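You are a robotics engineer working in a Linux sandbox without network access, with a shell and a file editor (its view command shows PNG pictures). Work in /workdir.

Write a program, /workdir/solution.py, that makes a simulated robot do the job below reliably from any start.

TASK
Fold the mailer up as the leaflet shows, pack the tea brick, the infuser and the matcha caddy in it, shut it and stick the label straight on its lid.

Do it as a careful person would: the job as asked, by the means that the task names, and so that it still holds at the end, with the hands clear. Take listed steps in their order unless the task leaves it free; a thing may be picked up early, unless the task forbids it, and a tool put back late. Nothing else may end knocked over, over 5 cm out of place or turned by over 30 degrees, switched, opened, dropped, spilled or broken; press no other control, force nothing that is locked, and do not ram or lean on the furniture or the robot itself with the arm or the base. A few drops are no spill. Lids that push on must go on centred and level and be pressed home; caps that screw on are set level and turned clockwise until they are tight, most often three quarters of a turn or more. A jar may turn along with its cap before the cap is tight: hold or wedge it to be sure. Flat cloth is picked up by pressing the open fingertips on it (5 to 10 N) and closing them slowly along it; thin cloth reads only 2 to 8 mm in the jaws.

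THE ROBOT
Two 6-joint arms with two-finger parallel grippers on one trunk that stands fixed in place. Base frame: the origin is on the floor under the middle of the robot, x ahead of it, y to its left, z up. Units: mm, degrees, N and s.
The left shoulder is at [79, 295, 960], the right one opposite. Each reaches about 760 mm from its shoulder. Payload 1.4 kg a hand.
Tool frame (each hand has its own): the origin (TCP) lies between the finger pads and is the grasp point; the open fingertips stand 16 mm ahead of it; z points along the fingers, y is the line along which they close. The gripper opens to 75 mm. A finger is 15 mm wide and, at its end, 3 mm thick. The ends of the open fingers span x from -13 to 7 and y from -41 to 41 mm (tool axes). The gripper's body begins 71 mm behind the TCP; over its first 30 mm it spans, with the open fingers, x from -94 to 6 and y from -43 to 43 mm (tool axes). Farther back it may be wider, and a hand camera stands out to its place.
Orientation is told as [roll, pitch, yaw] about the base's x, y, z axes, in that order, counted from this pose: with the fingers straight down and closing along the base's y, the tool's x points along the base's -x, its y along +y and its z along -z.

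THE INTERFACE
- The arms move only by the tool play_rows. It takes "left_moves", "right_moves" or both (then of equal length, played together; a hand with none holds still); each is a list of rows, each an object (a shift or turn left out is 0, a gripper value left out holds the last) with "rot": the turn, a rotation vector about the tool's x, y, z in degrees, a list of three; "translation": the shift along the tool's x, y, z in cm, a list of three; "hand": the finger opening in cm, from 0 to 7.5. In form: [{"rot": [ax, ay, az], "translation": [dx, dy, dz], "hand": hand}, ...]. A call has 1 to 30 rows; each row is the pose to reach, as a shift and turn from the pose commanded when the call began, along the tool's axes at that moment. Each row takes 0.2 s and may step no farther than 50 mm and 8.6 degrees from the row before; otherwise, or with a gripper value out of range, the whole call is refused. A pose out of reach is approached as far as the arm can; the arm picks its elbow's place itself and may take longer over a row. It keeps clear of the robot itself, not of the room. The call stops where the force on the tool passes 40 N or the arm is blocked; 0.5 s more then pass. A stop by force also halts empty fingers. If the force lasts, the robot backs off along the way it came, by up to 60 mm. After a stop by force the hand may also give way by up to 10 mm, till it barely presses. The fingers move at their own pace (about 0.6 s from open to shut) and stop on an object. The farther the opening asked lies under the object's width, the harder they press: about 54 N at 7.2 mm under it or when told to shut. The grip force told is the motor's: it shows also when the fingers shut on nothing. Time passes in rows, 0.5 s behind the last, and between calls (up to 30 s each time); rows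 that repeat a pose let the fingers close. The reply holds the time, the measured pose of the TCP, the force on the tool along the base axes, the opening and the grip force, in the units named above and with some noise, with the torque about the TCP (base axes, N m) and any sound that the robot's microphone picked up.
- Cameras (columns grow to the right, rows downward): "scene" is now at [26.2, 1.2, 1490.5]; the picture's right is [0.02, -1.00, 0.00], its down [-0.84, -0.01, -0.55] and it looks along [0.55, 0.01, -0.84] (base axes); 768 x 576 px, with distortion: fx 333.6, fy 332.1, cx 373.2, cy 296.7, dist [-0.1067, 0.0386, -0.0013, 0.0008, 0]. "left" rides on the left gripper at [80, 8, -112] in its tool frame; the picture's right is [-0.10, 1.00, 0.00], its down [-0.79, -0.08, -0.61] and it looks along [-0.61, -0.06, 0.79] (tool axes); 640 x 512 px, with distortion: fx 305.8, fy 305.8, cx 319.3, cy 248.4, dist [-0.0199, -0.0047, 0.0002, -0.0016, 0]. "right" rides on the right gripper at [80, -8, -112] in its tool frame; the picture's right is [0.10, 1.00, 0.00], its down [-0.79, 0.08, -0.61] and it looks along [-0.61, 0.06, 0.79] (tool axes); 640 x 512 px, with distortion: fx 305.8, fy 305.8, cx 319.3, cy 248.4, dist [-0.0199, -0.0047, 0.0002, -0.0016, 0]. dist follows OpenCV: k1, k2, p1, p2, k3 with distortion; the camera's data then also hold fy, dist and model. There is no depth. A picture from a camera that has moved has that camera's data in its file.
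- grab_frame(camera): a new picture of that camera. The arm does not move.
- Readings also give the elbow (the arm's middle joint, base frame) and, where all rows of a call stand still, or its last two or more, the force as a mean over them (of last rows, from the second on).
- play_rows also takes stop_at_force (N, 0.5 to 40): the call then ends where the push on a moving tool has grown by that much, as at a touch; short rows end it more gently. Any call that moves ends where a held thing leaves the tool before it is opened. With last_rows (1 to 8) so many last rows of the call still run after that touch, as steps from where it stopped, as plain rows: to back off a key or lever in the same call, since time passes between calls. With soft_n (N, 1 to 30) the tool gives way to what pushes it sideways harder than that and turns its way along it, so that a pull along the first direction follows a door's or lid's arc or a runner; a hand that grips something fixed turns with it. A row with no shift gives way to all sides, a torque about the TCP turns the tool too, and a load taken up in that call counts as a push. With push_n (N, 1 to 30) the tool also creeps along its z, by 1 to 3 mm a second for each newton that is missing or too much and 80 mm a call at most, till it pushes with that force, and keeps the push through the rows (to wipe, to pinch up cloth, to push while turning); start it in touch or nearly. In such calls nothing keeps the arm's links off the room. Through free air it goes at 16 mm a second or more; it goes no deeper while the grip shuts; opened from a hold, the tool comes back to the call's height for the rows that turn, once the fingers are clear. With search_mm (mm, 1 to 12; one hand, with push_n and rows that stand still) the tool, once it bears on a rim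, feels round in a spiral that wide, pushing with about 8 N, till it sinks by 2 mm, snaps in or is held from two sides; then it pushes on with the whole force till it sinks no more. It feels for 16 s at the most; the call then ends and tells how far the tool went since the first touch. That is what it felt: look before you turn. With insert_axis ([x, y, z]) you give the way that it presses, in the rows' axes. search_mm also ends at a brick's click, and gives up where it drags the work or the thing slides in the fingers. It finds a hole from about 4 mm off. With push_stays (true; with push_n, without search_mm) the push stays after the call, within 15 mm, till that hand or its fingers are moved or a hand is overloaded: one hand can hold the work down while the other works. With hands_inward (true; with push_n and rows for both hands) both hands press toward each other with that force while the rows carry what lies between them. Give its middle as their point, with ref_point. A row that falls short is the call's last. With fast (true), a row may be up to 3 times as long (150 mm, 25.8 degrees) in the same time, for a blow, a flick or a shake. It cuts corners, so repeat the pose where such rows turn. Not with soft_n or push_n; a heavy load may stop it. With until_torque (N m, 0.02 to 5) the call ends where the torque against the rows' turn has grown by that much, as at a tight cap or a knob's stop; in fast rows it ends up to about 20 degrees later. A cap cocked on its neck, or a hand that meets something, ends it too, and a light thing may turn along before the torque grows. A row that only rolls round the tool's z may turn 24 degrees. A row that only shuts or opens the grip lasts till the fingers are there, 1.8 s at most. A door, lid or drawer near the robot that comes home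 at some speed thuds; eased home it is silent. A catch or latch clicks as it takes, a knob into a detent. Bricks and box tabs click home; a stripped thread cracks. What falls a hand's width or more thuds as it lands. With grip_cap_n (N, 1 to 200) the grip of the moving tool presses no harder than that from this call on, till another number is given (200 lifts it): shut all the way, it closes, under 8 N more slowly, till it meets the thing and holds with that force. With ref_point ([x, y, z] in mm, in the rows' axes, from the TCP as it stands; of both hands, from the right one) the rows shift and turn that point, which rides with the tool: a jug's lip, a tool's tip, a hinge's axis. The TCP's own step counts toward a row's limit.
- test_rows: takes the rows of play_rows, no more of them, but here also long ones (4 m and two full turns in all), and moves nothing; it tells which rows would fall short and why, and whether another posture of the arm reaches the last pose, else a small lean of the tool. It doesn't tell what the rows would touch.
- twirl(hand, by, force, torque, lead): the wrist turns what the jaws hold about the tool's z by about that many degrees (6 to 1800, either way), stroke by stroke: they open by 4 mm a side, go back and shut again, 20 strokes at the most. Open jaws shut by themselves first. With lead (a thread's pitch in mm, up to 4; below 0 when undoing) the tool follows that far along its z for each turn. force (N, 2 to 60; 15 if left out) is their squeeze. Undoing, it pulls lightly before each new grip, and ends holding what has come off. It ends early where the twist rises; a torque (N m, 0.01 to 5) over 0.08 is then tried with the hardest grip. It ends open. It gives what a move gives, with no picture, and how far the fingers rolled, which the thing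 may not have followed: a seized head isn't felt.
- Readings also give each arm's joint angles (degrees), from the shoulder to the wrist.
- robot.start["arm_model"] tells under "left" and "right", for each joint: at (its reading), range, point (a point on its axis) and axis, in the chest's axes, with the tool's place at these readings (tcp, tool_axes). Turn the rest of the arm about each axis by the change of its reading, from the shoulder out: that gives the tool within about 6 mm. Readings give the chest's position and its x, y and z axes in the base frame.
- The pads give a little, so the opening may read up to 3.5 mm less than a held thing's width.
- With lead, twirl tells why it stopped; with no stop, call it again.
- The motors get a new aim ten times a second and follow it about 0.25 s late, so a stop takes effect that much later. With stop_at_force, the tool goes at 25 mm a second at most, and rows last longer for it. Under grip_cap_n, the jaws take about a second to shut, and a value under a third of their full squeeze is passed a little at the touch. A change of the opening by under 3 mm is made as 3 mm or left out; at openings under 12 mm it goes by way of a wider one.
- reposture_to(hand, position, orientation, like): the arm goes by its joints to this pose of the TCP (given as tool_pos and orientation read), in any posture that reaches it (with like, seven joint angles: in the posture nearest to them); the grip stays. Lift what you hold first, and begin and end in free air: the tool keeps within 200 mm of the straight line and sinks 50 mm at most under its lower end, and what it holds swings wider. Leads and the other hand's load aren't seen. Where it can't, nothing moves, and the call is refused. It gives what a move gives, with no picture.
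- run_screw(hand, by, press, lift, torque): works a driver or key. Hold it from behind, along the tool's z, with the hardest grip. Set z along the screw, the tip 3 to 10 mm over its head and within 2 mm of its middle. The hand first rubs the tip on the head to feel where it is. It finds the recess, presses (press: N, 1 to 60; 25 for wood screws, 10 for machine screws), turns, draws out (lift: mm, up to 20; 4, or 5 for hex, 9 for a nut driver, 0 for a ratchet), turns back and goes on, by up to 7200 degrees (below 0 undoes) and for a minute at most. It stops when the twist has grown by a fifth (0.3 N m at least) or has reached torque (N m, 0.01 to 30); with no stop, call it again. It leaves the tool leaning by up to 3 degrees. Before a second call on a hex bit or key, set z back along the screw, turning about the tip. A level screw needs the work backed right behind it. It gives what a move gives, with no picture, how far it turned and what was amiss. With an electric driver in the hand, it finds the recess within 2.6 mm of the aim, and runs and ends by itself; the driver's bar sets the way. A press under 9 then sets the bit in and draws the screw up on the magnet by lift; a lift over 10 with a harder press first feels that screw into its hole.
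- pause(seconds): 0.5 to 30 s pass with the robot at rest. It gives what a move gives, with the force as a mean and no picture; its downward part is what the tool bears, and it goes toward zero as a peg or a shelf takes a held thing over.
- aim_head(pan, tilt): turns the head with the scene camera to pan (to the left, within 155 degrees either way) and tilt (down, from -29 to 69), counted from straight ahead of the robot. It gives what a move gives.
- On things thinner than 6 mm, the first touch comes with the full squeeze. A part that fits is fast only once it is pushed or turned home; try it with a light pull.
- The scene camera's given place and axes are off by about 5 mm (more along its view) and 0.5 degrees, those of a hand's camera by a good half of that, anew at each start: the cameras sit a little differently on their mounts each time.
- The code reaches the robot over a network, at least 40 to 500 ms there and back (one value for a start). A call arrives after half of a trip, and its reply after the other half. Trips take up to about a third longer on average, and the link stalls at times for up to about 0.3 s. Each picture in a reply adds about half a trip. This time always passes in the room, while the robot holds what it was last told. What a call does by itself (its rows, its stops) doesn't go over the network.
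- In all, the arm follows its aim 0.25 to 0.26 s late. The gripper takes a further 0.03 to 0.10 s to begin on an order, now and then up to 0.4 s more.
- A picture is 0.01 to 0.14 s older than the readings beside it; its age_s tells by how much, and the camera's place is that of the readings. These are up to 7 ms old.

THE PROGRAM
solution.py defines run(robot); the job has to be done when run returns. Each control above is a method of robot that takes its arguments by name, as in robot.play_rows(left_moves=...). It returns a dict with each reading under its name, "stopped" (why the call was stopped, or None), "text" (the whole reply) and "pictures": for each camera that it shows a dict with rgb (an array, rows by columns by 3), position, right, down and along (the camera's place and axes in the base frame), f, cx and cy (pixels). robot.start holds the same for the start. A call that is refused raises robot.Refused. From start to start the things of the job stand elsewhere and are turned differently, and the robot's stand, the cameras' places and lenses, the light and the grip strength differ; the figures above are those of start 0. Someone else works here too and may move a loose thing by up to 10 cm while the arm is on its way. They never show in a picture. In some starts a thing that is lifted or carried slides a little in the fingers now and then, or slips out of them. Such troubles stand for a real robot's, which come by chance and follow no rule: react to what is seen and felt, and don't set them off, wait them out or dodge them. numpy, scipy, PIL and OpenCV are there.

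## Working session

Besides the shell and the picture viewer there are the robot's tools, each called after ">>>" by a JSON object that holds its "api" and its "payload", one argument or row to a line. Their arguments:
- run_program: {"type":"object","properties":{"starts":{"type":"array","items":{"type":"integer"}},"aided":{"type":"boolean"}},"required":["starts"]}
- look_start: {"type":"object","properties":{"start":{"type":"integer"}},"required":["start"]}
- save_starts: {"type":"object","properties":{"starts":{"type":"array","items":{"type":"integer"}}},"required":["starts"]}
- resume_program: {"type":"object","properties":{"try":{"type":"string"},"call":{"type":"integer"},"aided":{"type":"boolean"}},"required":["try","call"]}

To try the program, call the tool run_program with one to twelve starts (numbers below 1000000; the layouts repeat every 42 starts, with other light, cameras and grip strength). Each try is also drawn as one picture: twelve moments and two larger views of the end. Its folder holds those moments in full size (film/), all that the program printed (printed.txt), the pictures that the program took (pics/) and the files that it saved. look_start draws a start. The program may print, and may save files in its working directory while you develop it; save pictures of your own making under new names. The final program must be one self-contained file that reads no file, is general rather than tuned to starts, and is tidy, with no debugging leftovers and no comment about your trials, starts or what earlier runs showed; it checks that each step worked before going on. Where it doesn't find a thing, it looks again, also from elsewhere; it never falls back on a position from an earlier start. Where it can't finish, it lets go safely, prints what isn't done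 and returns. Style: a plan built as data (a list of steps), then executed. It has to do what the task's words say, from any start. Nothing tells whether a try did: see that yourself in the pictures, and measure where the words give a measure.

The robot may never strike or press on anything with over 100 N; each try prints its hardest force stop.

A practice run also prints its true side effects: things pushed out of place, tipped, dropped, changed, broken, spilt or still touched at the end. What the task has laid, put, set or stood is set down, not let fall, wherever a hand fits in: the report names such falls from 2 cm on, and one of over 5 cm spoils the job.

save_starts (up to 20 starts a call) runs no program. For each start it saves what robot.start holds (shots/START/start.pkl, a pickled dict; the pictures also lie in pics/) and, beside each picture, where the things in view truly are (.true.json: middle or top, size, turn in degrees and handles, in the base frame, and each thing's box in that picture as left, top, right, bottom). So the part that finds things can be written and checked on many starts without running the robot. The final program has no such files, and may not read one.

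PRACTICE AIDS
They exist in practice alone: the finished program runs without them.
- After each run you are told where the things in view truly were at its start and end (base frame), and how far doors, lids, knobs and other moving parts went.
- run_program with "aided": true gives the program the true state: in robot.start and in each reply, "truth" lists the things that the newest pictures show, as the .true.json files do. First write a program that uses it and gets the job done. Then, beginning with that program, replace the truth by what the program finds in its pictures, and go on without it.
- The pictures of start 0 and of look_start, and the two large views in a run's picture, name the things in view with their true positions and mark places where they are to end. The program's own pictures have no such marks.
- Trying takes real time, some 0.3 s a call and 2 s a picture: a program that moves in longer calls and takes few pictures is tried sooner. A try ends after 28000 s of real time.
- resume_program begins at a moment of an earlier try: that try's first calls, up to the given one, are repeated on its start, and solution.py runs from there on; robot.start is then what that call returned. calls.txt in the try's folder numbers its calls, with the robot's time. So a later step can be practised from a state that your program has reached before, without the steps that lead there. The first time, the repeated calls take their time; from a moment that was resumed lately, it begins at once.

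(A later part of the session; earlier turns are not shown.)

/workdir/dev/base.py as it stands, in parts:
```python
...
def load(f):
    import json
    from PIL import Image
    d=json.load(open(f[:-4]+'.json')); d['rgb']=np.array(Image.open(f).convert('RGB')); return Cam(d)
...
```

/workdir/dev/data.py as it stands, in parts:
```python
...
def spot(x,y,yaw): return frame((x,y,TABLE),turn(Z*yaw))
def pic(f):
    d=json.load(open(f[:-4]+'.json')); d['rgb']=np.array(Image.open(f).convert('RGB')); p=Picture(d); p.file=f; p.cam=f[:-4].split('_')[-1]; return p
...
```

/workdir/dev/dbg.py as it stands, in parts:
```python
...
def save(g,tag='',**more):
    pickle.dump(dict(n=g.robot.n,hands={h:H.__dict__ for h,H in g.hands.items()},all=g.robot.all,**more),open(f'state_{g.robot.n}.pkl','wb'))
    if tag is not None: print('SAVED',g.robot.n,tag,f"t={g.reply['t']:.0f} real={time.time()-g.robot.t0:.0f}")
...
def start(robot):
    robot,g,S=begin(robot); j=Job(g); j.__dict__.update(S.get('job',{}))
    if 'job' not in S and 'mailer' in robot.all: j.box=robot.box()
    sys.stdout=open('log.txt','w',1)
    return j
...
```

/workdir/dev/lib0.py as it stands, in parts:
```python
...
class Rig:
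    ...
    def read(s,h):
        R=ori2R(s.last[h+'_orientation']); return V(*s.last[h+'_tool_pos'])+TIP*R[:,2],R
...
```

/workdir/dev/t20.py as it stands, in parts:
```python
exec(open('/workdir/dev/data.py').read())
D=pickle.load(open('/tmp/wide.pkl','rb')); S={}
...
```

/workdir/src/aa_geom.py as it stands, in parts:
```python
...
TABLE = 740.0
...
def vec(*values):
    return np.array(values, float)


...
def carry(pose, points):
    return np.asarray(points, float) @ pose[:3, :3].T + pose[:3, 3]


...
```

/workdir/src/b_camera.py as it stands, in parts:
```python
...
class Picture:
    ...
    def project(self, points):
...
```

```bash
cd /workdir; ls shots/1 shots/1/pics; python3 - <<'E'
import json
for t in json.load(open('shots/1/pics/000_scene.true.json')) if False else []: print(t)
import glob
f=glob.glob('shots/1/pics/*scene*.true.json')[0]
d=json.load(open(f))
print(type(d))
for t in (d if isinstance(d,list) else d.get('things',d)): print(t)
E
cat dev/room.py dev/data.py dev/mont.py dev/all.py dev/fake.py
```

```text
shots/1:
pics
start.pkl

shots/1/pics:
000_left.json
000_left.png
000_left.true.json
000_right.json
000_right.png
000_right.true.json
000_scene.json
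000_scene.png
000_scene.true.json
<class 'dict'>
{'name': 'mailer', 'centre': [392.0, -33.0, 741.0], 'size': [186.0, 111.0, 3.0], 'yaw': -89.0, 'tilt': 0, 'foot_top_z': [740.0, 743.0], 'box': [364, 310, 455, 363]}
{'name': 'tea brick', 'centre': [466.0, 345.0, 755.0], 'size': [76.0, 46.0, 19.0], 'yaw': -75.0, 'tilt': 0, 'foot_top_z': [746.0, 765.0], 'box': [225, 277, 262, 303]}
{'name': 'mailer inside', 'top': [396.0, -33.0, 743.0], 'size': [142.0, 84.0], 'yaw': -89.0}
{'name': 'infuser', 'centre': [546.0, 365.0, 757.0], 'size': [44.0, 44.0, 23.0], 'yaw': -79.0, 'tilt': 0, 'foot_top_z': [746.0, 769.0], 'box': [233, 250, 254, 269]}
{'name': 'matcha caddy', 'centre': [386.0, 338.0, 757.0], 'size': [55.0, 55.0, 22.0], 'yaw': -79.0, 'tilt': 0, 'foot_top_z': [746.0, 768.0], 'box': [223, 308, 251, 334]}
{'name': 'label', 'centre': [458.0, -340.0, 815.0], 'size': [58.0, 86.0, 0.0], 'yaw': -92.0, 'tilt': 0, 'foot_top_z': [814.0, 816.0], 'box': [547, 283, 579, 322]}
{'name': 'label feeder', 'centre': [498.0, -341.0, 777.0], 'size': [120.0, 118.0, 75.0], 'yaw': -92.0, 'tilt': 0, 'foot_top_z': [740.0, 815.0], 'box': [519, 262, 591, 326]}
{'name': 'mailer right inner wall', 'centre': [396.0, -215.0, 741.0], 'handles': [[396.0, -235.0, 741.0]], 'moves': 'turns', 'axis': [-1.0, -0.02, 0.0], 'pivot': [395.0, -188.0, 741.0], 'now': 0.0, 'shut_open': [90.0, 0.0], 'box': [481, 317, 512, 363]}
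{'name': 'mailer right wall top', 'centre': [395.0, -185.0, 741.0], 'moves': 'turns', 'axis': [-1.0, -0.02, 0.0], 'pivot': [395.0, -182.0, 741.0], 'now': 0.0, 'shut_open': [90.0, 0.0], 'box': [478, 317, 486, 363]}
{'name': 'order tray', 'centre': [470.0, 349.0, 744.0], 'size': [150.0, 260.0, 9.0], 'yaw': -79.0, 'tilt': 0, 'foot_top_z': [740.0, 749.0], 'box': [204, 243, 278, 346]}
{'name': 'mailer right front ear', 'centre': [313.0, -149.0, 741.0], 'handles': [[317.0, -168.0, 741.0]], 'moves': 'turns', 'axis': [-1.0, -0.02, 0.0], 'pivot': [310.0, -125.0, 741.0], 'now': -0.0, 'shut_open': [90.0, 0.0], 'box': [454, 364, 480, 387]}
{'name': 'mailer right outer wall', 'centre': [395.0, -154.0, 741.0], 'moves': 'turns', 'axis': [-1.0, -0.02, 0.0], 'pivot': [394.0, -127.0, 741.0], 'now': -0.0, 'shut_open': [90.0, 0.0], 'box': [453, 314, 483, 365]}
{'name': 'mailer right back ear', 'centre': [476.0, -146.0, 741.0], 'handles': [[473.0, -165.0, 741.0]], 'moves': 'turns', 'axis': [-1.0, -0.02, 0.0], 'pivot': [478.0, -121.0, 741.0], 'now': 0.0, 'shut_open': [90.0, 0.0], 'box': [451, 294, 474, 315]}
{'name': 'mailer front wall', 'centre': [309.0, -35.0, 741.0], 'moves': 'turns', 'axis': [-0.02, 1.0, 0.0], 'pivot': [336.0, -35.0, 741.0], 'now': 0.0, 'shut_open': [90.0, 0.0], 'box': [363, 357, 455, 389]}
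exec(open('/workdir/dev/all.py').read())
def things(k):
    T={}
    for f in glob.glob(f'/workdir/shots/{k}/pics/*.true.json'): T.update({t['name']:t for t in json.load(open(f))['things']})
    return T
def rect(t):
    a,b=t['size'][:2]; return carry(frame(t['centre'],turn(Z*t['yaw'])),[(a/2,b/2,0),(-a/2,b/2,0),(-a/2,-b/2,0),(a/2,-b/2,0)])[:,:2]
if __name__=='__main__':
  for k in range(20):
    T=things(k); m=T.get('mailer'); o=[]
    for n in ('order tray','label feeder'):
        if n in T: r=rect(T[n]); o.append(f"{n[-4:]} x{r[:,0].min():.0f}..{r[:,0].max():.0f} y{r[:,1].min():.0f}..{r[:,1].max():.0f} yaw{T[n]['yaw']+90:.0f}")
    rs=[np.float32(rect(T[n])) for n in ('order tray','label feeder') if n in T]
    P=along_edges([BLANK],8)[0]
    ok=[y for y in range(-200,201,5) if all(cv2.pointPolygonTest(r,(float(p[0]+410),float(p[1]+y)),True)<-5 for r in rs for p in P)]
    print(k,m and (m['centre'][:2],m['yaw']+90),' | '.join(o),'free',ok[:1],ok[-1:])
exec(open('/workdir/dev/all.py').read())
import os,time
from PIL import Image
NAMES={'front':'front wall','back':'back wall','lid':'lid','tuck':'tuck flap',**{f'{s} {a}':f'{s} {b}' for s in HANDS for a,b in (('front ear','front ear'),('back ear','back ear'),('outer','outer wall'),('top','wall top'),('inner','inner wall'),('wing','lid wing'))}}
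def spot(x,y,yaw): return frame((x,y,TABLE),turn(Z*yaw))
def pic(f):
    d=json.load(open(f[:-4]+'.json')); d['rgb']=np.array(Image.open(f).convert('RGB')); p=Picture(d); p.file=f; p.cam=f[:-4].split('_')[-1]; return p
def groups(run):
    """yields (call, pictures, box, folds, hands) at each saved state"""
    d=f'/workdir/runs/{run}'; calls={int(l.split()[0]):l.split()[3] for l in open(d+'/calls.txt') if l[0].isdigit()}
    fs=sorted(glob.glob(d+'/pics/*.png'),key=lambda f:int(f.split('/')[-1].split('_')[0])); G=[n for n,c in calls.items() if c=='grab_frame']
    M=dict(zip(G[::-1],fs[::-1]))
    for n in sorted(M):
        if not os.path.exists(f'{d}/state_{n}.pkl'): continue
        S=pickle.load(open(f'{d}/state_{n}.pkl','rb')); A=S['all']; P={}; k=n; H={}
        for h in HANDS: H[h]=Hand.__new__(Hand); H[h].__dict__.update(S['hands'][h])
        while k in M:
            p=pic(M[k]); k-=1
            if p.cam in H: p.pose=H[p.cam].camera
            P.setdefault(p.cam,p)
        m=A['mailer']
        if m['tilt']<2: yield n,P,spot(*m['centre'][:2],m['yaw']+90),{k:A['mailer '+v]['now'] for k,v in NAMES.items() if 'mailer '+v in A},H
def draw(p,cam,box,folds,name,zoom=1):
    v=p.placed(cam); im=cv2.resize(p.rgb,None,fx=zoom,fy=zoom,interpolation=cv2.INTER_CUBIC)
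    for px,c in ((p.outline[0],(0,255,0)),(silhouette(v,panel_poses(box,folds))[1],(255,0,0))):
        px=np.round((px[p.shows(px,1)]+.5)*zoom-.5).astype(int); im[px[:,1],px[:,0]]=c
    Image.fromarray(im).save(name)
import sys
from PIL import Image, ImageDraw
# usage: mont.py cols width [crop=l,t,r,b] files...
cols=int(sys.argv[1]); w=int(sys.argv[2]); fs=sys.argv[3:]; crop=None
if fs[0].startswith('crop='): crop=tuple(map(int,fs[0][5:].split(','))); fs=fs[1:]
ims=[]
for f in fs:
    a=Image.open(f).convert('RGB')
    if a.size==(640,512): a=a.rotate(180).crop((0,100,640,512))
    elif crop: a=a.crop(crop)
    a=a.resize((w,int(a.size[1]*w/a.size[0])),Image.LANCZOS); ImageDraw.Draw(a).text((3,3),f.split('/')[-1][:-4],fill=(255,255,0)); ims.append(a)
h=max(a.size[1] for a in ims)
im=Image.new('RGB',(cols*w,h*((len(ims)+cols-1)//cols)))
for i,a in enumerate(ims): im.paste(a,((i%cols)*w,(i//cols)*h))
im.save('/tmp/a.png')
import glob,pickle,sys,json
for f in sorted(glob.glob('/workdir/src/*.py'))+['/workdir/dev/model.py']: exec(compile(open(f).read(),f,'exec'))
np.set_printoptions(precision=1,suppress=True,linewidth=170)
# offline: runs job methods on a perfect robot and prints least clearances
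exec(open('/workdir/dev/all.py').read())
class Fake:
    class Refused(Exception): pass
    def __init__(s):
        s.p={h:frame((380,300*SIDE[h],890),lean(-25,10*SIDE[h],20*SIDE[h])) for h in HANDS}; s.g={h:75. for h in HANDS}; s.start=s.reply(); s.t=0; s.c={}
    def reply(s):
        r=dict(text='',stopped=None,t=0)
        for h in HANDS:
            r[h+'_tool_pos']=(s.p[h]@frame(-TIP*Z))[:3,3]; r[h+'_orientation']=Rotation.from_matrix(s.p[h][:3,:3]@FINGERS_DOWN).as_euler('xyz',degrees=True)
            r[h+'_opening']=68 if s.g[h]==40 else max(s.g[h],2.); r[h+'_ft_force']=(0,0,0)
        return r
WORST={}; WATCH=['lid','tuck','wing']; ROWS=[0]
def fake_play(g,rows,options):
    f=g.robot; n=len(next(iter(rows.values()))); ROWS[0]+=n+3
    import traceback; where=[x for x in traceback.extract_stack() if '/src/' in x.filename and x.name not in('move',)]
    where='>'.join(f'{x.name}:{x.lineno}' for x in where[-2:])
    for i in range(n):
        for h,some in rows.items(): f.p[h],f.g[h]=some[i].pose,some[i].grip
        if i%2 and i<n-1: continue
        for h,some in rows.items():
            q=arm_angles(h,f.p[h]); st=np.degrees(arm_levers(h,q).T@some[i].push/JOINT_STIFFNESS); st/=max(1,np.abs(st).max()/13.5); f.c[h]=arm_chain(h,q+st)[0]
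        for h in rows:
            for k,v in clear(h,f.c[h],f.g[h],J.box,None,(f.c.get(OTHER[h],f.p[OTHER[h]]),f.g[OTHER[h]])).items():
                if k in('plate','arm') and np.any(rows[h][i].push): key=(where,h[0],'cmd'+k); WORST[key]=min(WORST.get(key,99),v)
            for k,v in clear(h,f.p[h],f.g[h],J.box,J.folds or None,(f.p[OTHER[h]],f.g[OTHER[h]]),FEEDER[0]).items():
                if '/' in k and not any(w in k for w in WATCH): continue
                key=(where,h[0],k); WORST[key]=min(WORST.get(key,99),v)
    g.take(f.reply())
    for h,some in rows.items():
        H=g.hands[h]; H.aim=H.angles; H.grip=some[-1].grip; H.push=some[-1].push; H.command=f.p[h]
Rig.play=fake_play; Job.peek=lambda *a,**k:None; Job.locate=lambda s,*a,**k:s.park(); ERROR_MEAN[:]=0; FEEDER=[260]
Hand.goal=property(lambda s:J.rig.robot.p[s.name])
def trial(fn,poses,lim=8):
    global J
    for x,y,yaw in poses:
        J=Job(Rig(Fake())); J.box=frame((x,y,TABLE),turn(Z*yaw)); WORST.clear(); ROWS[0]=0; fn(J)
        print((x,y,yaw),f'{ROWS[0]/5:.0f}s',' | '.join(f'{w} {h} {k}={v:.0f}' for (w,h,k),v in WORST.items() if v<lim))
```

```bash
cd /workdir; python3 dev/mont.py 3 640 $(for k in 0 1 2 3 4 5; do ls shots/$k/pics/*scene.png; done)
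```

```text
(no output)
```

View /tmp/a.png

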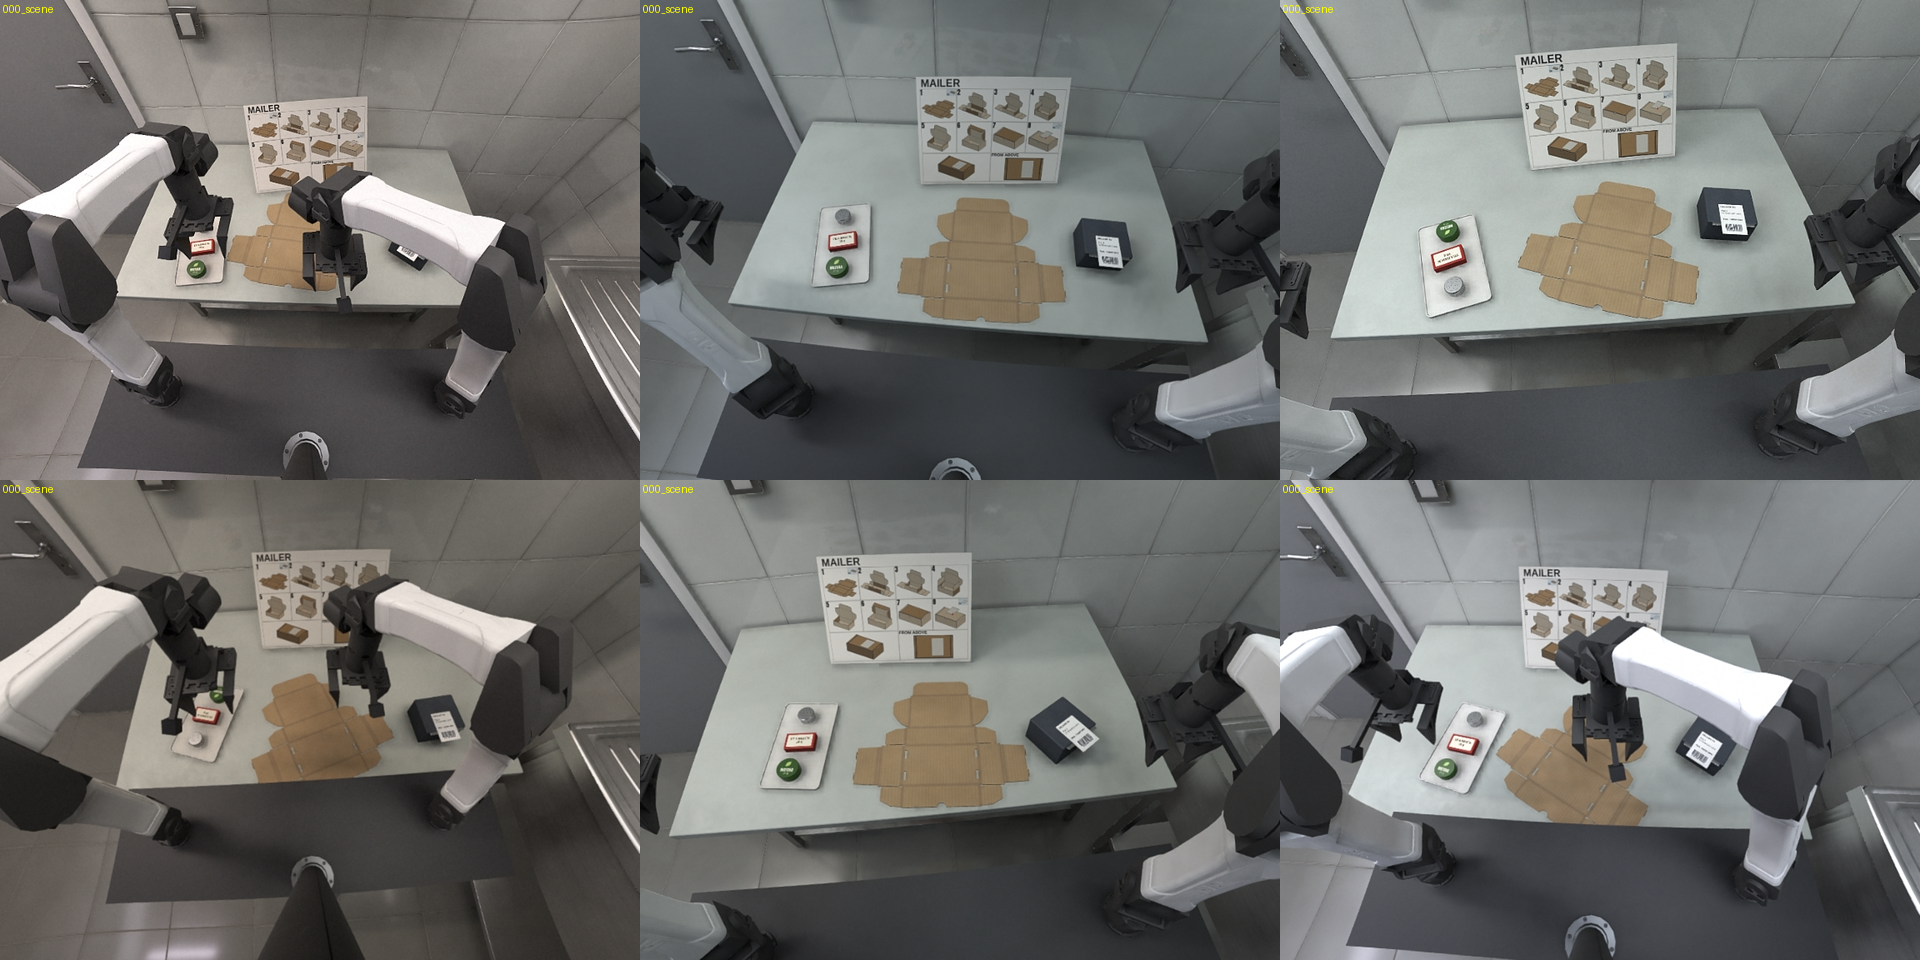

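```bash
cd /workdir; python3 - <<'E'
import pickle,numpy as np
for k in range(20):
    s=pickle.load(open(f'shots/{k}/start.pkl','rb'))
    print(k,np.round(s['left_tool_pos']),np.round(s['left_orientation']),np.round(s['right_tool_pos']),np.round(s['right_orientation']),[ (kk,v) for kk,v in s.items() if 'head' in kk], np.round(s['pictures']['scene']['position']), round(s['pictures']['scene']['f']))
print(s.keys())
E
python3 dev/room.py; cat dev/model.py
```

```text
0 [325. 224. 994.] [-1. -1. -0.] [270. -47. 957.] [ 0. -0.  0.] [('head pan, tilt', [1.0, 56.7])] [2.60e+01 1.00e+00 1.49e+03] 334
1 [278. 572. 957.] [1. 0. 0.] [ 291. -420.  978.] [-1.  0. -0.] [('head pan, tilt', [4.4, 59.0])] [  24.    5. 1488.] 390
2 [249. 485. 955.] [1. 0. 0.] [ 278. -444.  955.] [-1.  0. -0.] [('head pan, tilt', [-4.2, 57.2])] [  26.   -5. 1490.] 438
3 [ 278.  184. 1017.] [-0. -0. -0.] [ 311. -119.  957.] [ 1. -0.  0.] [('head pan, tilt', [-3.1, 65.2])] [  16.   -3. 1481.] 321
4 [235. 492. 985.] [1. 0. 0.] [ 286. -429.  958.] [-1. -0. -0.] [('head pan, tilt', [-6.2, 55.0])] [  28.   -8. 1493.] 426
5 [294. 379. 956.] [ 0.  0. -1.] [272. -13. 958.] [0. 0. 0.] [('head pan, tilt', [2.3, 59.5])] [  23.    3. 1487.] 364
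6 [310. 346. 996.] [-0. -0. -1.] [271.  38. 957.] [ 0. -0.  0.] [('head pan, tilt', [12.0, 61.1])] [  20.   14. 1485.] 438
7 [314. 334. 957.] [ 0. -0. -1.] [272. -36. 988.] [ 0. -0.  0.] [('head pan, tilt', [11.4, 55.9])] [  26.   14. 1492.] 411
8 [334. 387. 957.] [ 0.  0. -1.] [ 308. -375.  955.] [-0.  0. -0.] [('head pan, tilt', [23.0, 50.6])] [  26.   31. 1499.] 324
9 [ 285.  273. 1010.] [-0. -1. -0.] [270. -47. 957.] [ 0. -0.  0.] [('head pan, tilt', [-1.6, 52.6])] [  31.   -2. 1496.] 338
10 [ 318.  274. 1020.] [ 0. -0.  0.] [ 297. -407.  954.] [-1.  0. -0.] [('head pan, tilt', [1.3, 62.7])] [  19.    2. 1483.] 370
11 [232. 602. 957.] [1. 0. 0.] [271. -20. 958.] [0. 0. 0.] [('head pan, tilt', [-2.4, 55.5])] [  28.   -3. 1492.] 331
12 [194. 525. 990.] [1. 0. 0.] [272.   6. 958.] [1. 0. 0.] [('head pan, tilt', [12.1, 61.9])] [  19.   14. 1484.] 337
13 [230. 604. 956.] [1. 0. 0.] [272. -20. 958.] [0. 0. 0.] [('head pan, tilt', [3.0, 61.6])] [  20.    4. 1484.] 443
14 [348. 190. 957.] [ 0. -0. -0.] [ 315. -114.  957.] [-0. -0.  0.] [('head pan, tilt', [-12.1, 64.7])] [  15.  -13. 1481.] 373
15 [ 193.  523. 1014.] [1. 0. 0.] [ 306. -383.  953.] [-0.  0. -0.] [('head pan, tilt', [11.3, 65.4])] [  14.   12. 1480.] 420
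16 [305. 252. 956.] [ 0. -0.  0.] [266. -66. 999.] [ 0. -0.  0.] [('head pan, tilt', [-3.9, 64.0])] [  17.   -4. 1482.] 374
17 [ 299.  148. 1026.] [-0.  0. -0.] [ 313. -114.  957.] [ 1. -0.  0.] [('head pan, tilt', [-3.2, 63.3])] [  18.   -4. 1483.] 378
18 [219. 610. 958.] [1. 0. 0.] [272. -13. 958.] [1. 0. 0.] [('head pan, tilt', [0.9, 68.8])] [1.100e+01 1.000e+00 1.477e+03] 393
19 [293. 162. 999.] [ 0. -1. -0.] [268. -56. 957.] [ 0. -0.  0.] [('head pan, tilt', [-8.2, 64.1])] [  17.   -9. 1482.] 346
dict_keys(['stopped', 'text', 't', 'left_tool_pos', 'left_orientation', 'left_ft_force', 'left_moment', 'left_opening', 'left_gripper_force', 'left_joint angles', 'left_elbow', 'right_tool_pos', 'right_orientation', 'right_ft_force', 'right_moment', 'right_opening', 'right_gripper_force', 'right_joint angles', 'right_elbow', 'chest position', 'chest axes', 'head pan, tilt', 'pictures', 'arm_model'])
0 ([475.0, 54.0], -7.0) tray x354..630 y264..444 yaw7 free [-200] [50]
1 ([392.0, -33.0], 1.0) tray x328..612 y251..447 yaw11 | eder x437..559 y-403..-279 yaw-2 free [-65] [35]
2 ([456.0, -72.0], -17.0) tray x349..639 y195..407 yaw195 | eder x495..629 y-443..-307 yaw-8 free [-170] [-20]
3 ([284.0, -55.0], 19.0)  free [-200] [200]
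4 ([442.0, -27.0], -5.0) tray x400..676 y235..415 yaw-7 | eder x402..566 y-411..-247 yaw32 free [-60] [45]
5 ([302.0, 72.0], -30.0) tray x245..533 y270..474 yaw-13 free [-200] [65]
6 ([332.0, 151.0], -6.0)  free [-200] [200]
7 ([458.0, 55.0], -21.0) tray x387..659 y337..509 yaw-5 free [-200] [140]
8 ([405.0, 65.0], 15.0) tray x369..641 y350..522 yaw185 | eder x423..569 y-285..-137 yaw16 free [-200] [135]
9 ([401.0, 38.0], 3.0)  free [-200] [200]
10 ([396.0, -19.0], -14.0) tray x356..520 y240..508 yaw267 | eder x355..513 y-394..-236 yaw25 free [-25] [30]
11 ([457.0, 84.0], -11.0) tray x339..637 y305..541 yaw158 free [-200] [140]
12 ([367.0, 49.0], 28.0)  free [-200] [200]
13 ([327.0, 62.0], -13.0)  free [-200] [200]
14 ([350.0, -131.0], 1.0) tray x220..518 y137..413 yaw37 free [-200] [-40]
15 ([384.0, 51.0], -3.0) tray x352..650 y262..540 yaw-38 | eder x370..522 y-334..-180 yaw-20 free [-200] [125]
16 ([342.0, 9.0], -18.0) tray x259..541 y212..404 yaw10 free [-200] [10]
17 ([326.0, -70.0], 7.0)  free [-200] [200]
18 ([313.0, 32.0], 8.0)  free [-200] [200]
19 ([311.0, -13.0], -4.0)  free [-200] [200]
from scipy.spatial import ConvexHull
import itertools
def boxpts(x,y,z): return np.array(list(itertools.product(x,y,z)),float)
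def cyl(c,ax,r,l0,l1,n=12):
    ax=unit(ax); a=unit(np.cross(ax,(0.3,0.5,0.81))); b=np.cross(ax,a); t=np.arange(n)*360/n
    ring=r*(np.outer(cos(t),a)+np.outer(sin(t),b)); return np.vstack([c+ring+l*ax for l in (l0,l1)])
FING=np.vstack([boxpts((-2,6),(0,2.5),(0,)),boxpts((-13,7),(0,4),(-10,)),boxpts((-76,3),(0,22),(-70,))])
def hand_parts(h,grip):
    s=SIDE[h]
    return dict(fa=FING+(0,grip/2,0),fb=(FING+(0,grip/2,0))*(1,-1,1),
      slide=boxpts((-86,3),(-max(grip/2+22,40),max(grip/2+22,40)),(-72,-84)),body=boxpts((-92,4),(-43,43),(-87,-110)),
      motor=cyl(vec(-44,0,0),Z,31,-110,-212),cam=boxpts((66,96),(8*s-14,8*s+14),(-122,-154)),stalk=np.vstack([boxpts((80,),(8*s-5,8*s+5),(-135,-145)),boxpts((-20,),(-5,5),(-135,-145))]))
def _samples(poly):
    poly=np.array(poly,float); e=along_edges([poly],4)[0]; lo,hi=poly.min(0),poly.max(0)
    G=np.stack(np.meshgrid(np.arange(lo[0]+3,hi[0],7),np.arange(lo[1]+3,hi[1],7)),-1).reshape(-1,2)
    G=G[[cv2.pointPolygonTest(np.float32(poly),tuple(map(float,g)),False)>0 for g in G]]
    P=np.vstack([poly,e,G]); return np.c_[P,np.full(len(P),1.4)]
PSAMP={k:_samples(v[3]) for k,v in PANELS.items()}
import functools
@functools.lru_cache(None)
def hulls(h,grip):
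    out={}
    for k,v in hand_parts(h,grip).items():
        c=ConvexHull(v); E=np.unique(np.round(c.equations,4),axis=0)
        pts=np.vstack([v]+[v[a]+np.outer((0.25,.5,.75),v[b]-v[a]) for s in c.simplices for a,b in ((s[0],s[1]),(s[1],s[2]),(s[0],s[2])) if np.linalg.norm(v[a]-v[b])>35])
        out[k]=(E,np.unique(np.round(pts,1),axis=0))
    return out
def to_hand(h,grip,pose,pts):
    L=carry(inverse(pose),pts); return {k:(L@E[:,:3].T+E[:,3]).max(1).min() for k,(E,_) in hulls(h,round(grip)).items()}
def arm_spheres(h,pose):
    q=arm_angles(h,pose); _,(sh,el,cu,wr,mo)=arm_chain(h,q)
    S=[(cu,48),(wr,33),(wr+0.8*(mo-wr),38),((cu+wr)/2+0.5*(mo-wr),35)]+[(cu+t*(el-cu),38) for t in (.2,.4,.6,.8,1)]
    return np.array([s[0] for s in S]),np.array([s[1] for s in S])
def box_sd(P,lo,hi):
    d=np.maximum(vec(*lo)-P,P-vec(*hi)); return np.linalg.norm(np.maximum(d,0),axis=1)+np.minimum(d.max(1),0)
def clear(h,pose,grip,B,folds=None,other=None,feeder=250):
    """world pose; returns dict of clearances"""
    H=hulls(h,round(grip)); body=carry(pose,np.vstack([p for k,(E,p) in H.items() if k[0]!='f'])); C,r=arm_spheres(h,pose); o={}
    q=arm_angles(h,pose); m=np.minimum(q-JOINT_LOW,JOINT_HIGH-q); o['J%d'%(m.argmin()+1)]=m.min()
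    o['table']=min(body[:,2].min(),(C[:,2]-r).min())-TABLE
    P=np.vstack([body,C[:4]]); R=np.r_[np.zeros(len(body)),r[:4]]
    o['plate']=(box_sd(P,(-200,-400,800),(165,400,862))-R).min()-9
    y=B[1,3]; o['feeder']=(box_sd(P,(260,y-feeder-170,700),(620,y-feeder,817))-R).min()
    o['tray']=(box_sd(P,(220,y+245,700),(660,y+520,770))-R).min()
    if folds is not None:
        for k in PANELS:
            W=carry(B@panel_pose(k,folds),PSAMP[k]); d=to_hand(h,grip,pose,W); d['wrist']=(np.linalg.norm(W[:,None]-C,axis=2)-r).min(); p=min(d,key=d.get); o[k+'/'+p]=d[p]-1.4
    if other is not None:
        op,og=other; oh=OTHER[h]; C2,r2=arm_spheres(oh,op)
        d=[(np.linalg.norm(C[:,None]-C2,axis=2)-r[:,None]-r2).min()]
        for (a,ag,ap),(b,bg,bp,c,rr) in (((h,grip,pose),(oh,og,op,C2,r2)),((oh,og,op),(h,grip,pose,C,r))):
            A=carry(ap,np.vstack([p for E,p in hulls(a,round(ag)).values()]))
            d.append(min(to_hand(b,bg,bp,A).values())); d.append((np.linalg.norm(A[:,None]-c,axis=2)-rr).min())
        o['arm']=min(d)
    return o
def brief(o,lim=10): return ' '.join(f'{k}={v:.0f}' for k,v in sorted(o.items(),key=lambda t:t[1]) if v<lim)
def world(h,B,pose):
    M=np.eye(4) if h=='left' else MIRROR
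    return B@M@pose@M
def worst(h,pose,grip,boxes,folds=None,skip=(),feeder=260,other=None):
    w=(99,'')
    for x,y,yaw in boxes:
        B=frame((x,y,TABLE),turn(Z*yaw))
        o=clear(h,world(h,B,pose),grip,B,folds,other and (world(OTHER[h],B,other[0]),other[1]),feeder=feeder); folds=None
        o={k:v for k,v in o.items() if not k.startswith(skip)}
        k=min(o,key=o.get); w=min(w,(round(o[k]),f'{k}@{y}'))
    return w
def touch(pose,grip,name,folds,h='left'):
    d=to_hand(h,grip,pose,carry(panel_pose(name,folds),PSAMP[name])); p=min(d,key=d.get); return d[p]-1.4,p
def sweep(path,name,folds,boxes,holder=None,by=None,n=6):
    """follows a left-hand path in the box frame, pushing one crease along"""
    f=dict(folds); f.setdefault(name,0); last=path[0].after(At(None,0,0))
    for at in path:
        at=at.after(last); w=(99,''); part=''
        for k in range(n):
            p=between(last.pose,at.pose,(k+1)/n)
            while f[name]<185 and (t:=touch(p,at.grip,by or name,f))[0]<0: f[name]+=2; part=t[1]
            if k%2:
                for h in HANDS: w=min(w,(*worst(h,p,at.grip,boxes[h],f if h=='left' else None,skip=((by or name)+'/f',),other=None if holder is None else (holder,0),feeder=250 if h=="left" else 320),h[0]))
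        print(at.pose[:3,3].round(),f[name],part,w); last=at
```

>>> {"api": "save_starts", "payload": {
  "starts": [43,44,46,50,52,57,85,86,88,92,94,99,127,128,130,134,136,141]
}}

```text
shots/43: start.pkl, pics/000_scene.true.json, pics/000_right.true.json, pics/000_left.true.json
shots/44: start.pkl, pics/000_scene.true.json, pics/000_right.true.json, pics/000_left.true.json
shots/46: start.pkl, pics/000_scene.true.json, pics/000_right.true.json, pics/000_left.true.json
shots/50: start.pkl, pics/000_scene.true.json, pics/000_right.true.json, pics/000_left.true.json
shots/52: start.pkl, pics/000_scene.true.json, pics/000_right.true.json, pics/000_left.true.json
shots/57: start.pkl, pics/000_scene.true.json, pics/000_right.true.json, pics/000_left.true.json
shots/85: start.pkl, pics/000_scene.true.json, pics/000_right.true.json, pics/000_left.true.json
shots/86: start.pkl, pics/000_scene.true.json, pics/000_right.true.json, pics/000_left.true.json
shots/88: start.pkl, pics/000_scene.true.json, pics/000_right.true.json, pics/000_left.true.json
shots/92: start.pkl, pics/000_scene.true.json, pics/000_right.true.json, pics/000_left.true.json
shots/94: start.pkl, pics/000_scene.true.json, pics/000_right.true.json, pics/000_left.true.json
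shots/99: start.pkl, pics/000_scene.true.json, pics/000_right.true.json, pics/000_left.true.json
shots/127: start.pkl, pics/000_scene.true.json, pics/000_right.true.json, pics/000_left.true.json
shots/128: start.pkl, pics/000_scene.true.json, pics/000_right.true.json, pics/000_left.true.json
shots/130: start.pkl, pics/000_scene.true.json, pics/000_right.true.json, pics/000_left.true.json
shots/134: start.pkl, pics/000_scene.true.json, pics/000_right.true.json, pics/000_left.true.json
shots/136: start.pkl, pics/000_scene.true.json, pics/000_right.true.json, pics/000_left.true.json
shots/141: start.pkl, pics/000_scene.true.json, pics/000_right.true.json, pics/000_left.true.json
```

```bash
cd /workdir; cat > dev/v1.py <<'E'
exec(open('/workdir/dev/data.py').read())
ims=[]
for k in (1,2,4,8,10,15,43,44,46,50,52,57,85,86,88,92,94,99,127,128,130,134,136,141):
    p=pic(f'shots/{k}/pics/000_scene.png')
    x,y=np.meshgrid(np.arange(900,150,-3.),np.arange(680,-600,-3.),indexing='ij')
    px=p.project(np.stack([x,y,0*x+TABLE],-1)).astype(np.float32)
    im=cv2.remap(p.rgb,px,None,cv2.INTER_LINEAR); cv2.putText(im,str(k),(5,20),0,0.6,(255,255,0)); ims.append(im)
Image.fromarray(np.vstack([np.hstack(ims[i:i+4]) for i in range(0,24,4)])).save('/tmp/a.png')
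E
python3 dev/v1.py
```

```text
(no output)
```

View /tmp/a.png

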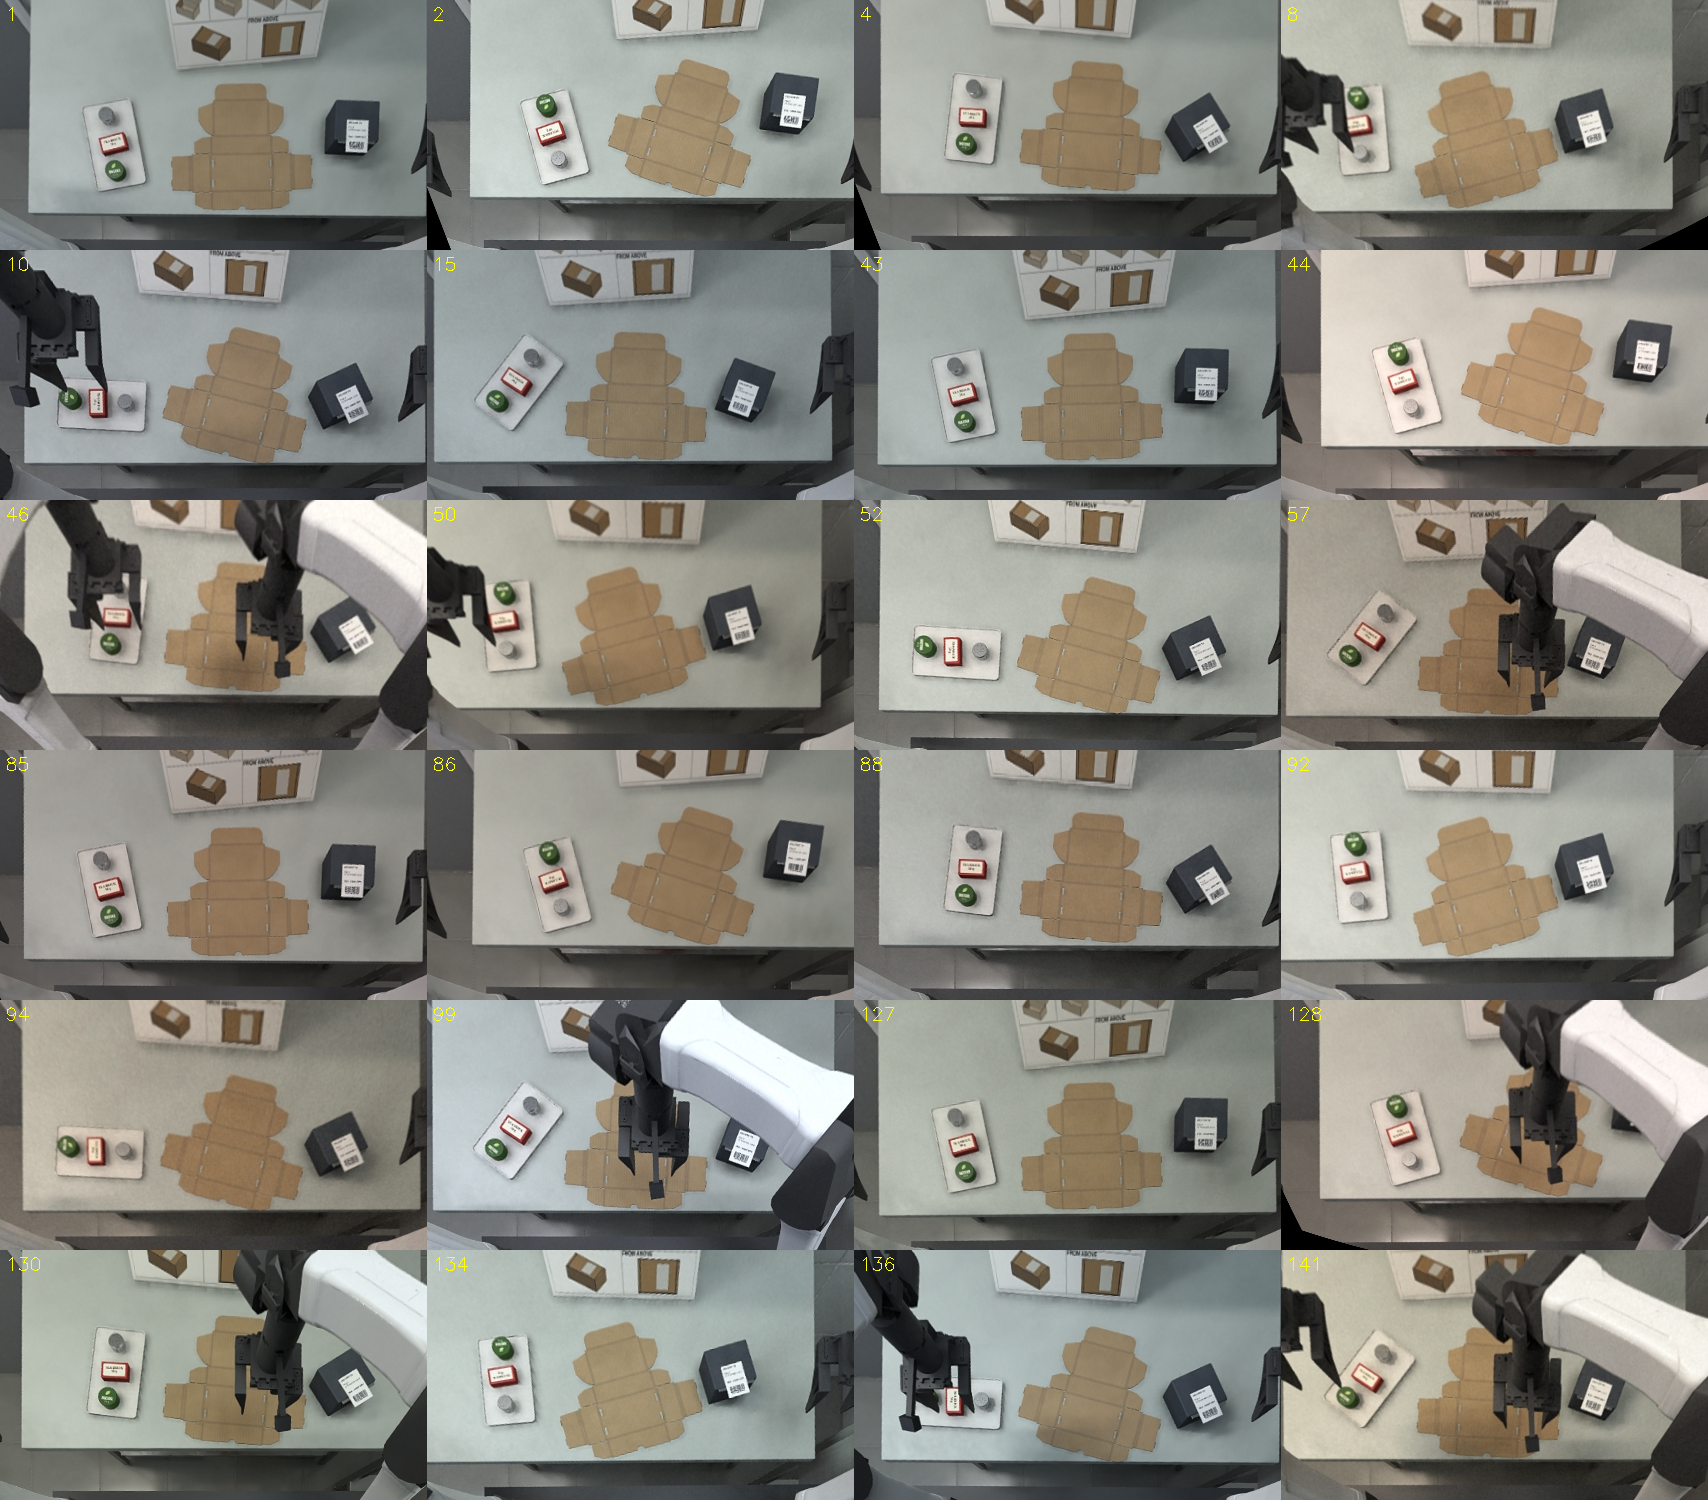

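```bash
cd /workdir; python3 dev/mont.py 6 320 $(for k in 1 2 4 15 44 52 86 94 99 127 134 128; do ls shots/$k/pics/*left.png shots/$k/pics/*right.png; done); cat > dev/v2.py <<'E'
exec(open('/workdir/dev/data.py').read())
def things(k):
    T={}
    for f in glob.glob(f'/workdir/shots/{k}/pics/*.true.json'): T.update({t['name']:t for t in json.load(open(f))['things']})
    return T
np.set_printoptions(precision=2)
for k in (1,2,4,8,10,15,43,44,50,52,85,86,88,92,94,127,134,136):
    p=pic(f'shots/{k}/pics/000_scene.png'); T=things(k); m=T['mailer']; B=spot(*m['centre'][:2],m['yaw']+90)
    def col(P):
        q=p.project(P).round().astype(int); return np.median(p.rgb[q[1]-2:q[1]+3,q[0]-2:q[0]+3].reshape(-1,3),0)
    t=col(carry(B,(130,170,0))); c=col(carry(B,(0,0,3)))
    print(k,t,c/t,[ (col(vec(*T[n]['centre'][:2],T[n]['foot_top_z'][1])+o)/t).round(2) for n,o in (('infuser',0),('matcha caddy',vec(-20,0,0)),('label feeder',vec(40,0,0)),('tea brick',0))])
E
python3 dev/v2.py
```

```text
1 [155. 165. 162.] [0.91 0.75 0.59] [array([0.74, 0.73, 0.75]), array([0.54, 0.64, 0.48]), array([0.34, 0.36, 0.4 ]), array([1.37, 1.25, 1.21])]
2 [179. 188. 182.] [0.93 0.77 0.61] [array([0.99, 0.96, 1.01]), array([0.4 , 0.56, 0.33]), array([0.36, 0.38, 0.43]), array([1.31, 1.23, 1.2 ])]
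4 [164. 169. 161.] [0.89 0.73 0.58] [array([0.68, 0.66, 0.68]), array([0.38, 0.51, 0.32]), array([0.35, 0.37, 0.42]), array([1.3 , 1.22, 1.17])]
8 [192. 195. 183.] [0.86 0.71 0.56] [array([0.93, 0.9 , 0.92]), array([0.36, 0.48, 0.28]), array([0.32, 0.34, 0.38]), array([1.05, 0.97, 0.91])]
10 [162. 169. 171.] [0.91 0.74 0.58] [array([0.77, 0.75, 0.78]), array([0.38, 0.51, 0.34]), array([0.33, 0.34, 0.39]), array([1.17, 1.09, 1.03])]
15 [146. 157. 157.] [0.94 0.78 0.61] [array([0.67, 0.66, 0.68]), array([0.43, 0.57, 0.38]), array([0.34, 0.36, 0.41]), array([1.16, 1.08, 1.04])]
43 [157. 165. 162.] [0.89 0.74 0.57] [array([0.69, 0.68, 0.7 ]), array([0.68, 0.78, 0.62]), array([0.32, 0.35, 0.4 ]), array([1.21, 1.13, 1.07])]
44 [206. 200. 188.] [0.91 0.76 0.61] [array([1.01, 0.97, 0.99]), array([0.49, 0.62, 0.37]), array([0.33, 0.36, 0.4 ]), array([1.16, 1.1 , 1.07])]
50 [184. 184. 170.] [0.8  0.65 0.52] [array([0.97, 0.95, 0.96]), array([0.67, 0.67, 0.63]), array([0.3 , 0.32, 0.35]), array([1.21, 1.09, 1.05])]
52 [183. 187. 179.] [0.92 0.76 0.6 ] [array([0.86, 0.84, 0.87]), array([0.4 , 0.55, 0.34]), array([0.34, 0.36, 0.4 ]), array([1.24, 1.16, 1.13])]
85 [161. 159. 153.] [0.9  0.74 0.58] [array([0.68, 0.67, 0.69]), array([0.33, 0.39, 0.29]), array([0.33, 0.35, 0.4 ]), array([1.32, 1.25, 1.19])]
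86 [160. 159. 149.] [0.91 0.75 0.59] [array([1.01, 0.98, 1.01]), array([0.39, 0.53, 0.34]), array([0.34, 0.37, 0.42]), array([1.41, 1.35, 1.3 ])]
88 [165. 168. 161.] [0.91 0.74 0.58] [array([0.67, 0.65, 0.67]), array([0.44, 0.57, 0.39]), array([0.35, 0.36, 0.4 ]), array([1.05, 0.95, 0.89])]
92 [197. 200. 189.] [0.9  0.74 0.6 ] [array([0.91, 0.88, 0.91]), array([0.23, 0.32, 0.17]), array([0.34, 0.36, 0.41]), array([1.21, 1.04, 1.04])]
94 [169. 164. 149.] [0.88 0.73 0.56] [array([0.91, 0.88, 0.91]), array([0.37, 0.47, 0.32]), array([0.32, 0.34, 0.38]), array([1.2 , 1.11, 1.06])]
127 [163. 169. 158.] [0.87 0.72 0.56] [array([0.71, 0.69, 0.72]), array([0.82, 0.91, 0.75]), array([0.31, 0.33, 0.37]), array([1.38, 1.17, 1.16])]
134 [182. 195. 189.] [0.91 0.76 0.61] [array([0.92, 0.88, 0.9 ]), array([0.36, 0.5 , 0.29]), array([0.35, 0.37, 0.42]), array([1.11, 1.03, 0.98])]
136 [169. 182. 181.] [0.86 0.7  0.55] [array([0.98, 0.95, 0.97]), array([0.16, 0.17, 0.18]), array([0.32, 0.34, 0.39]), array([1.37, 1.29, 1.23])]
```

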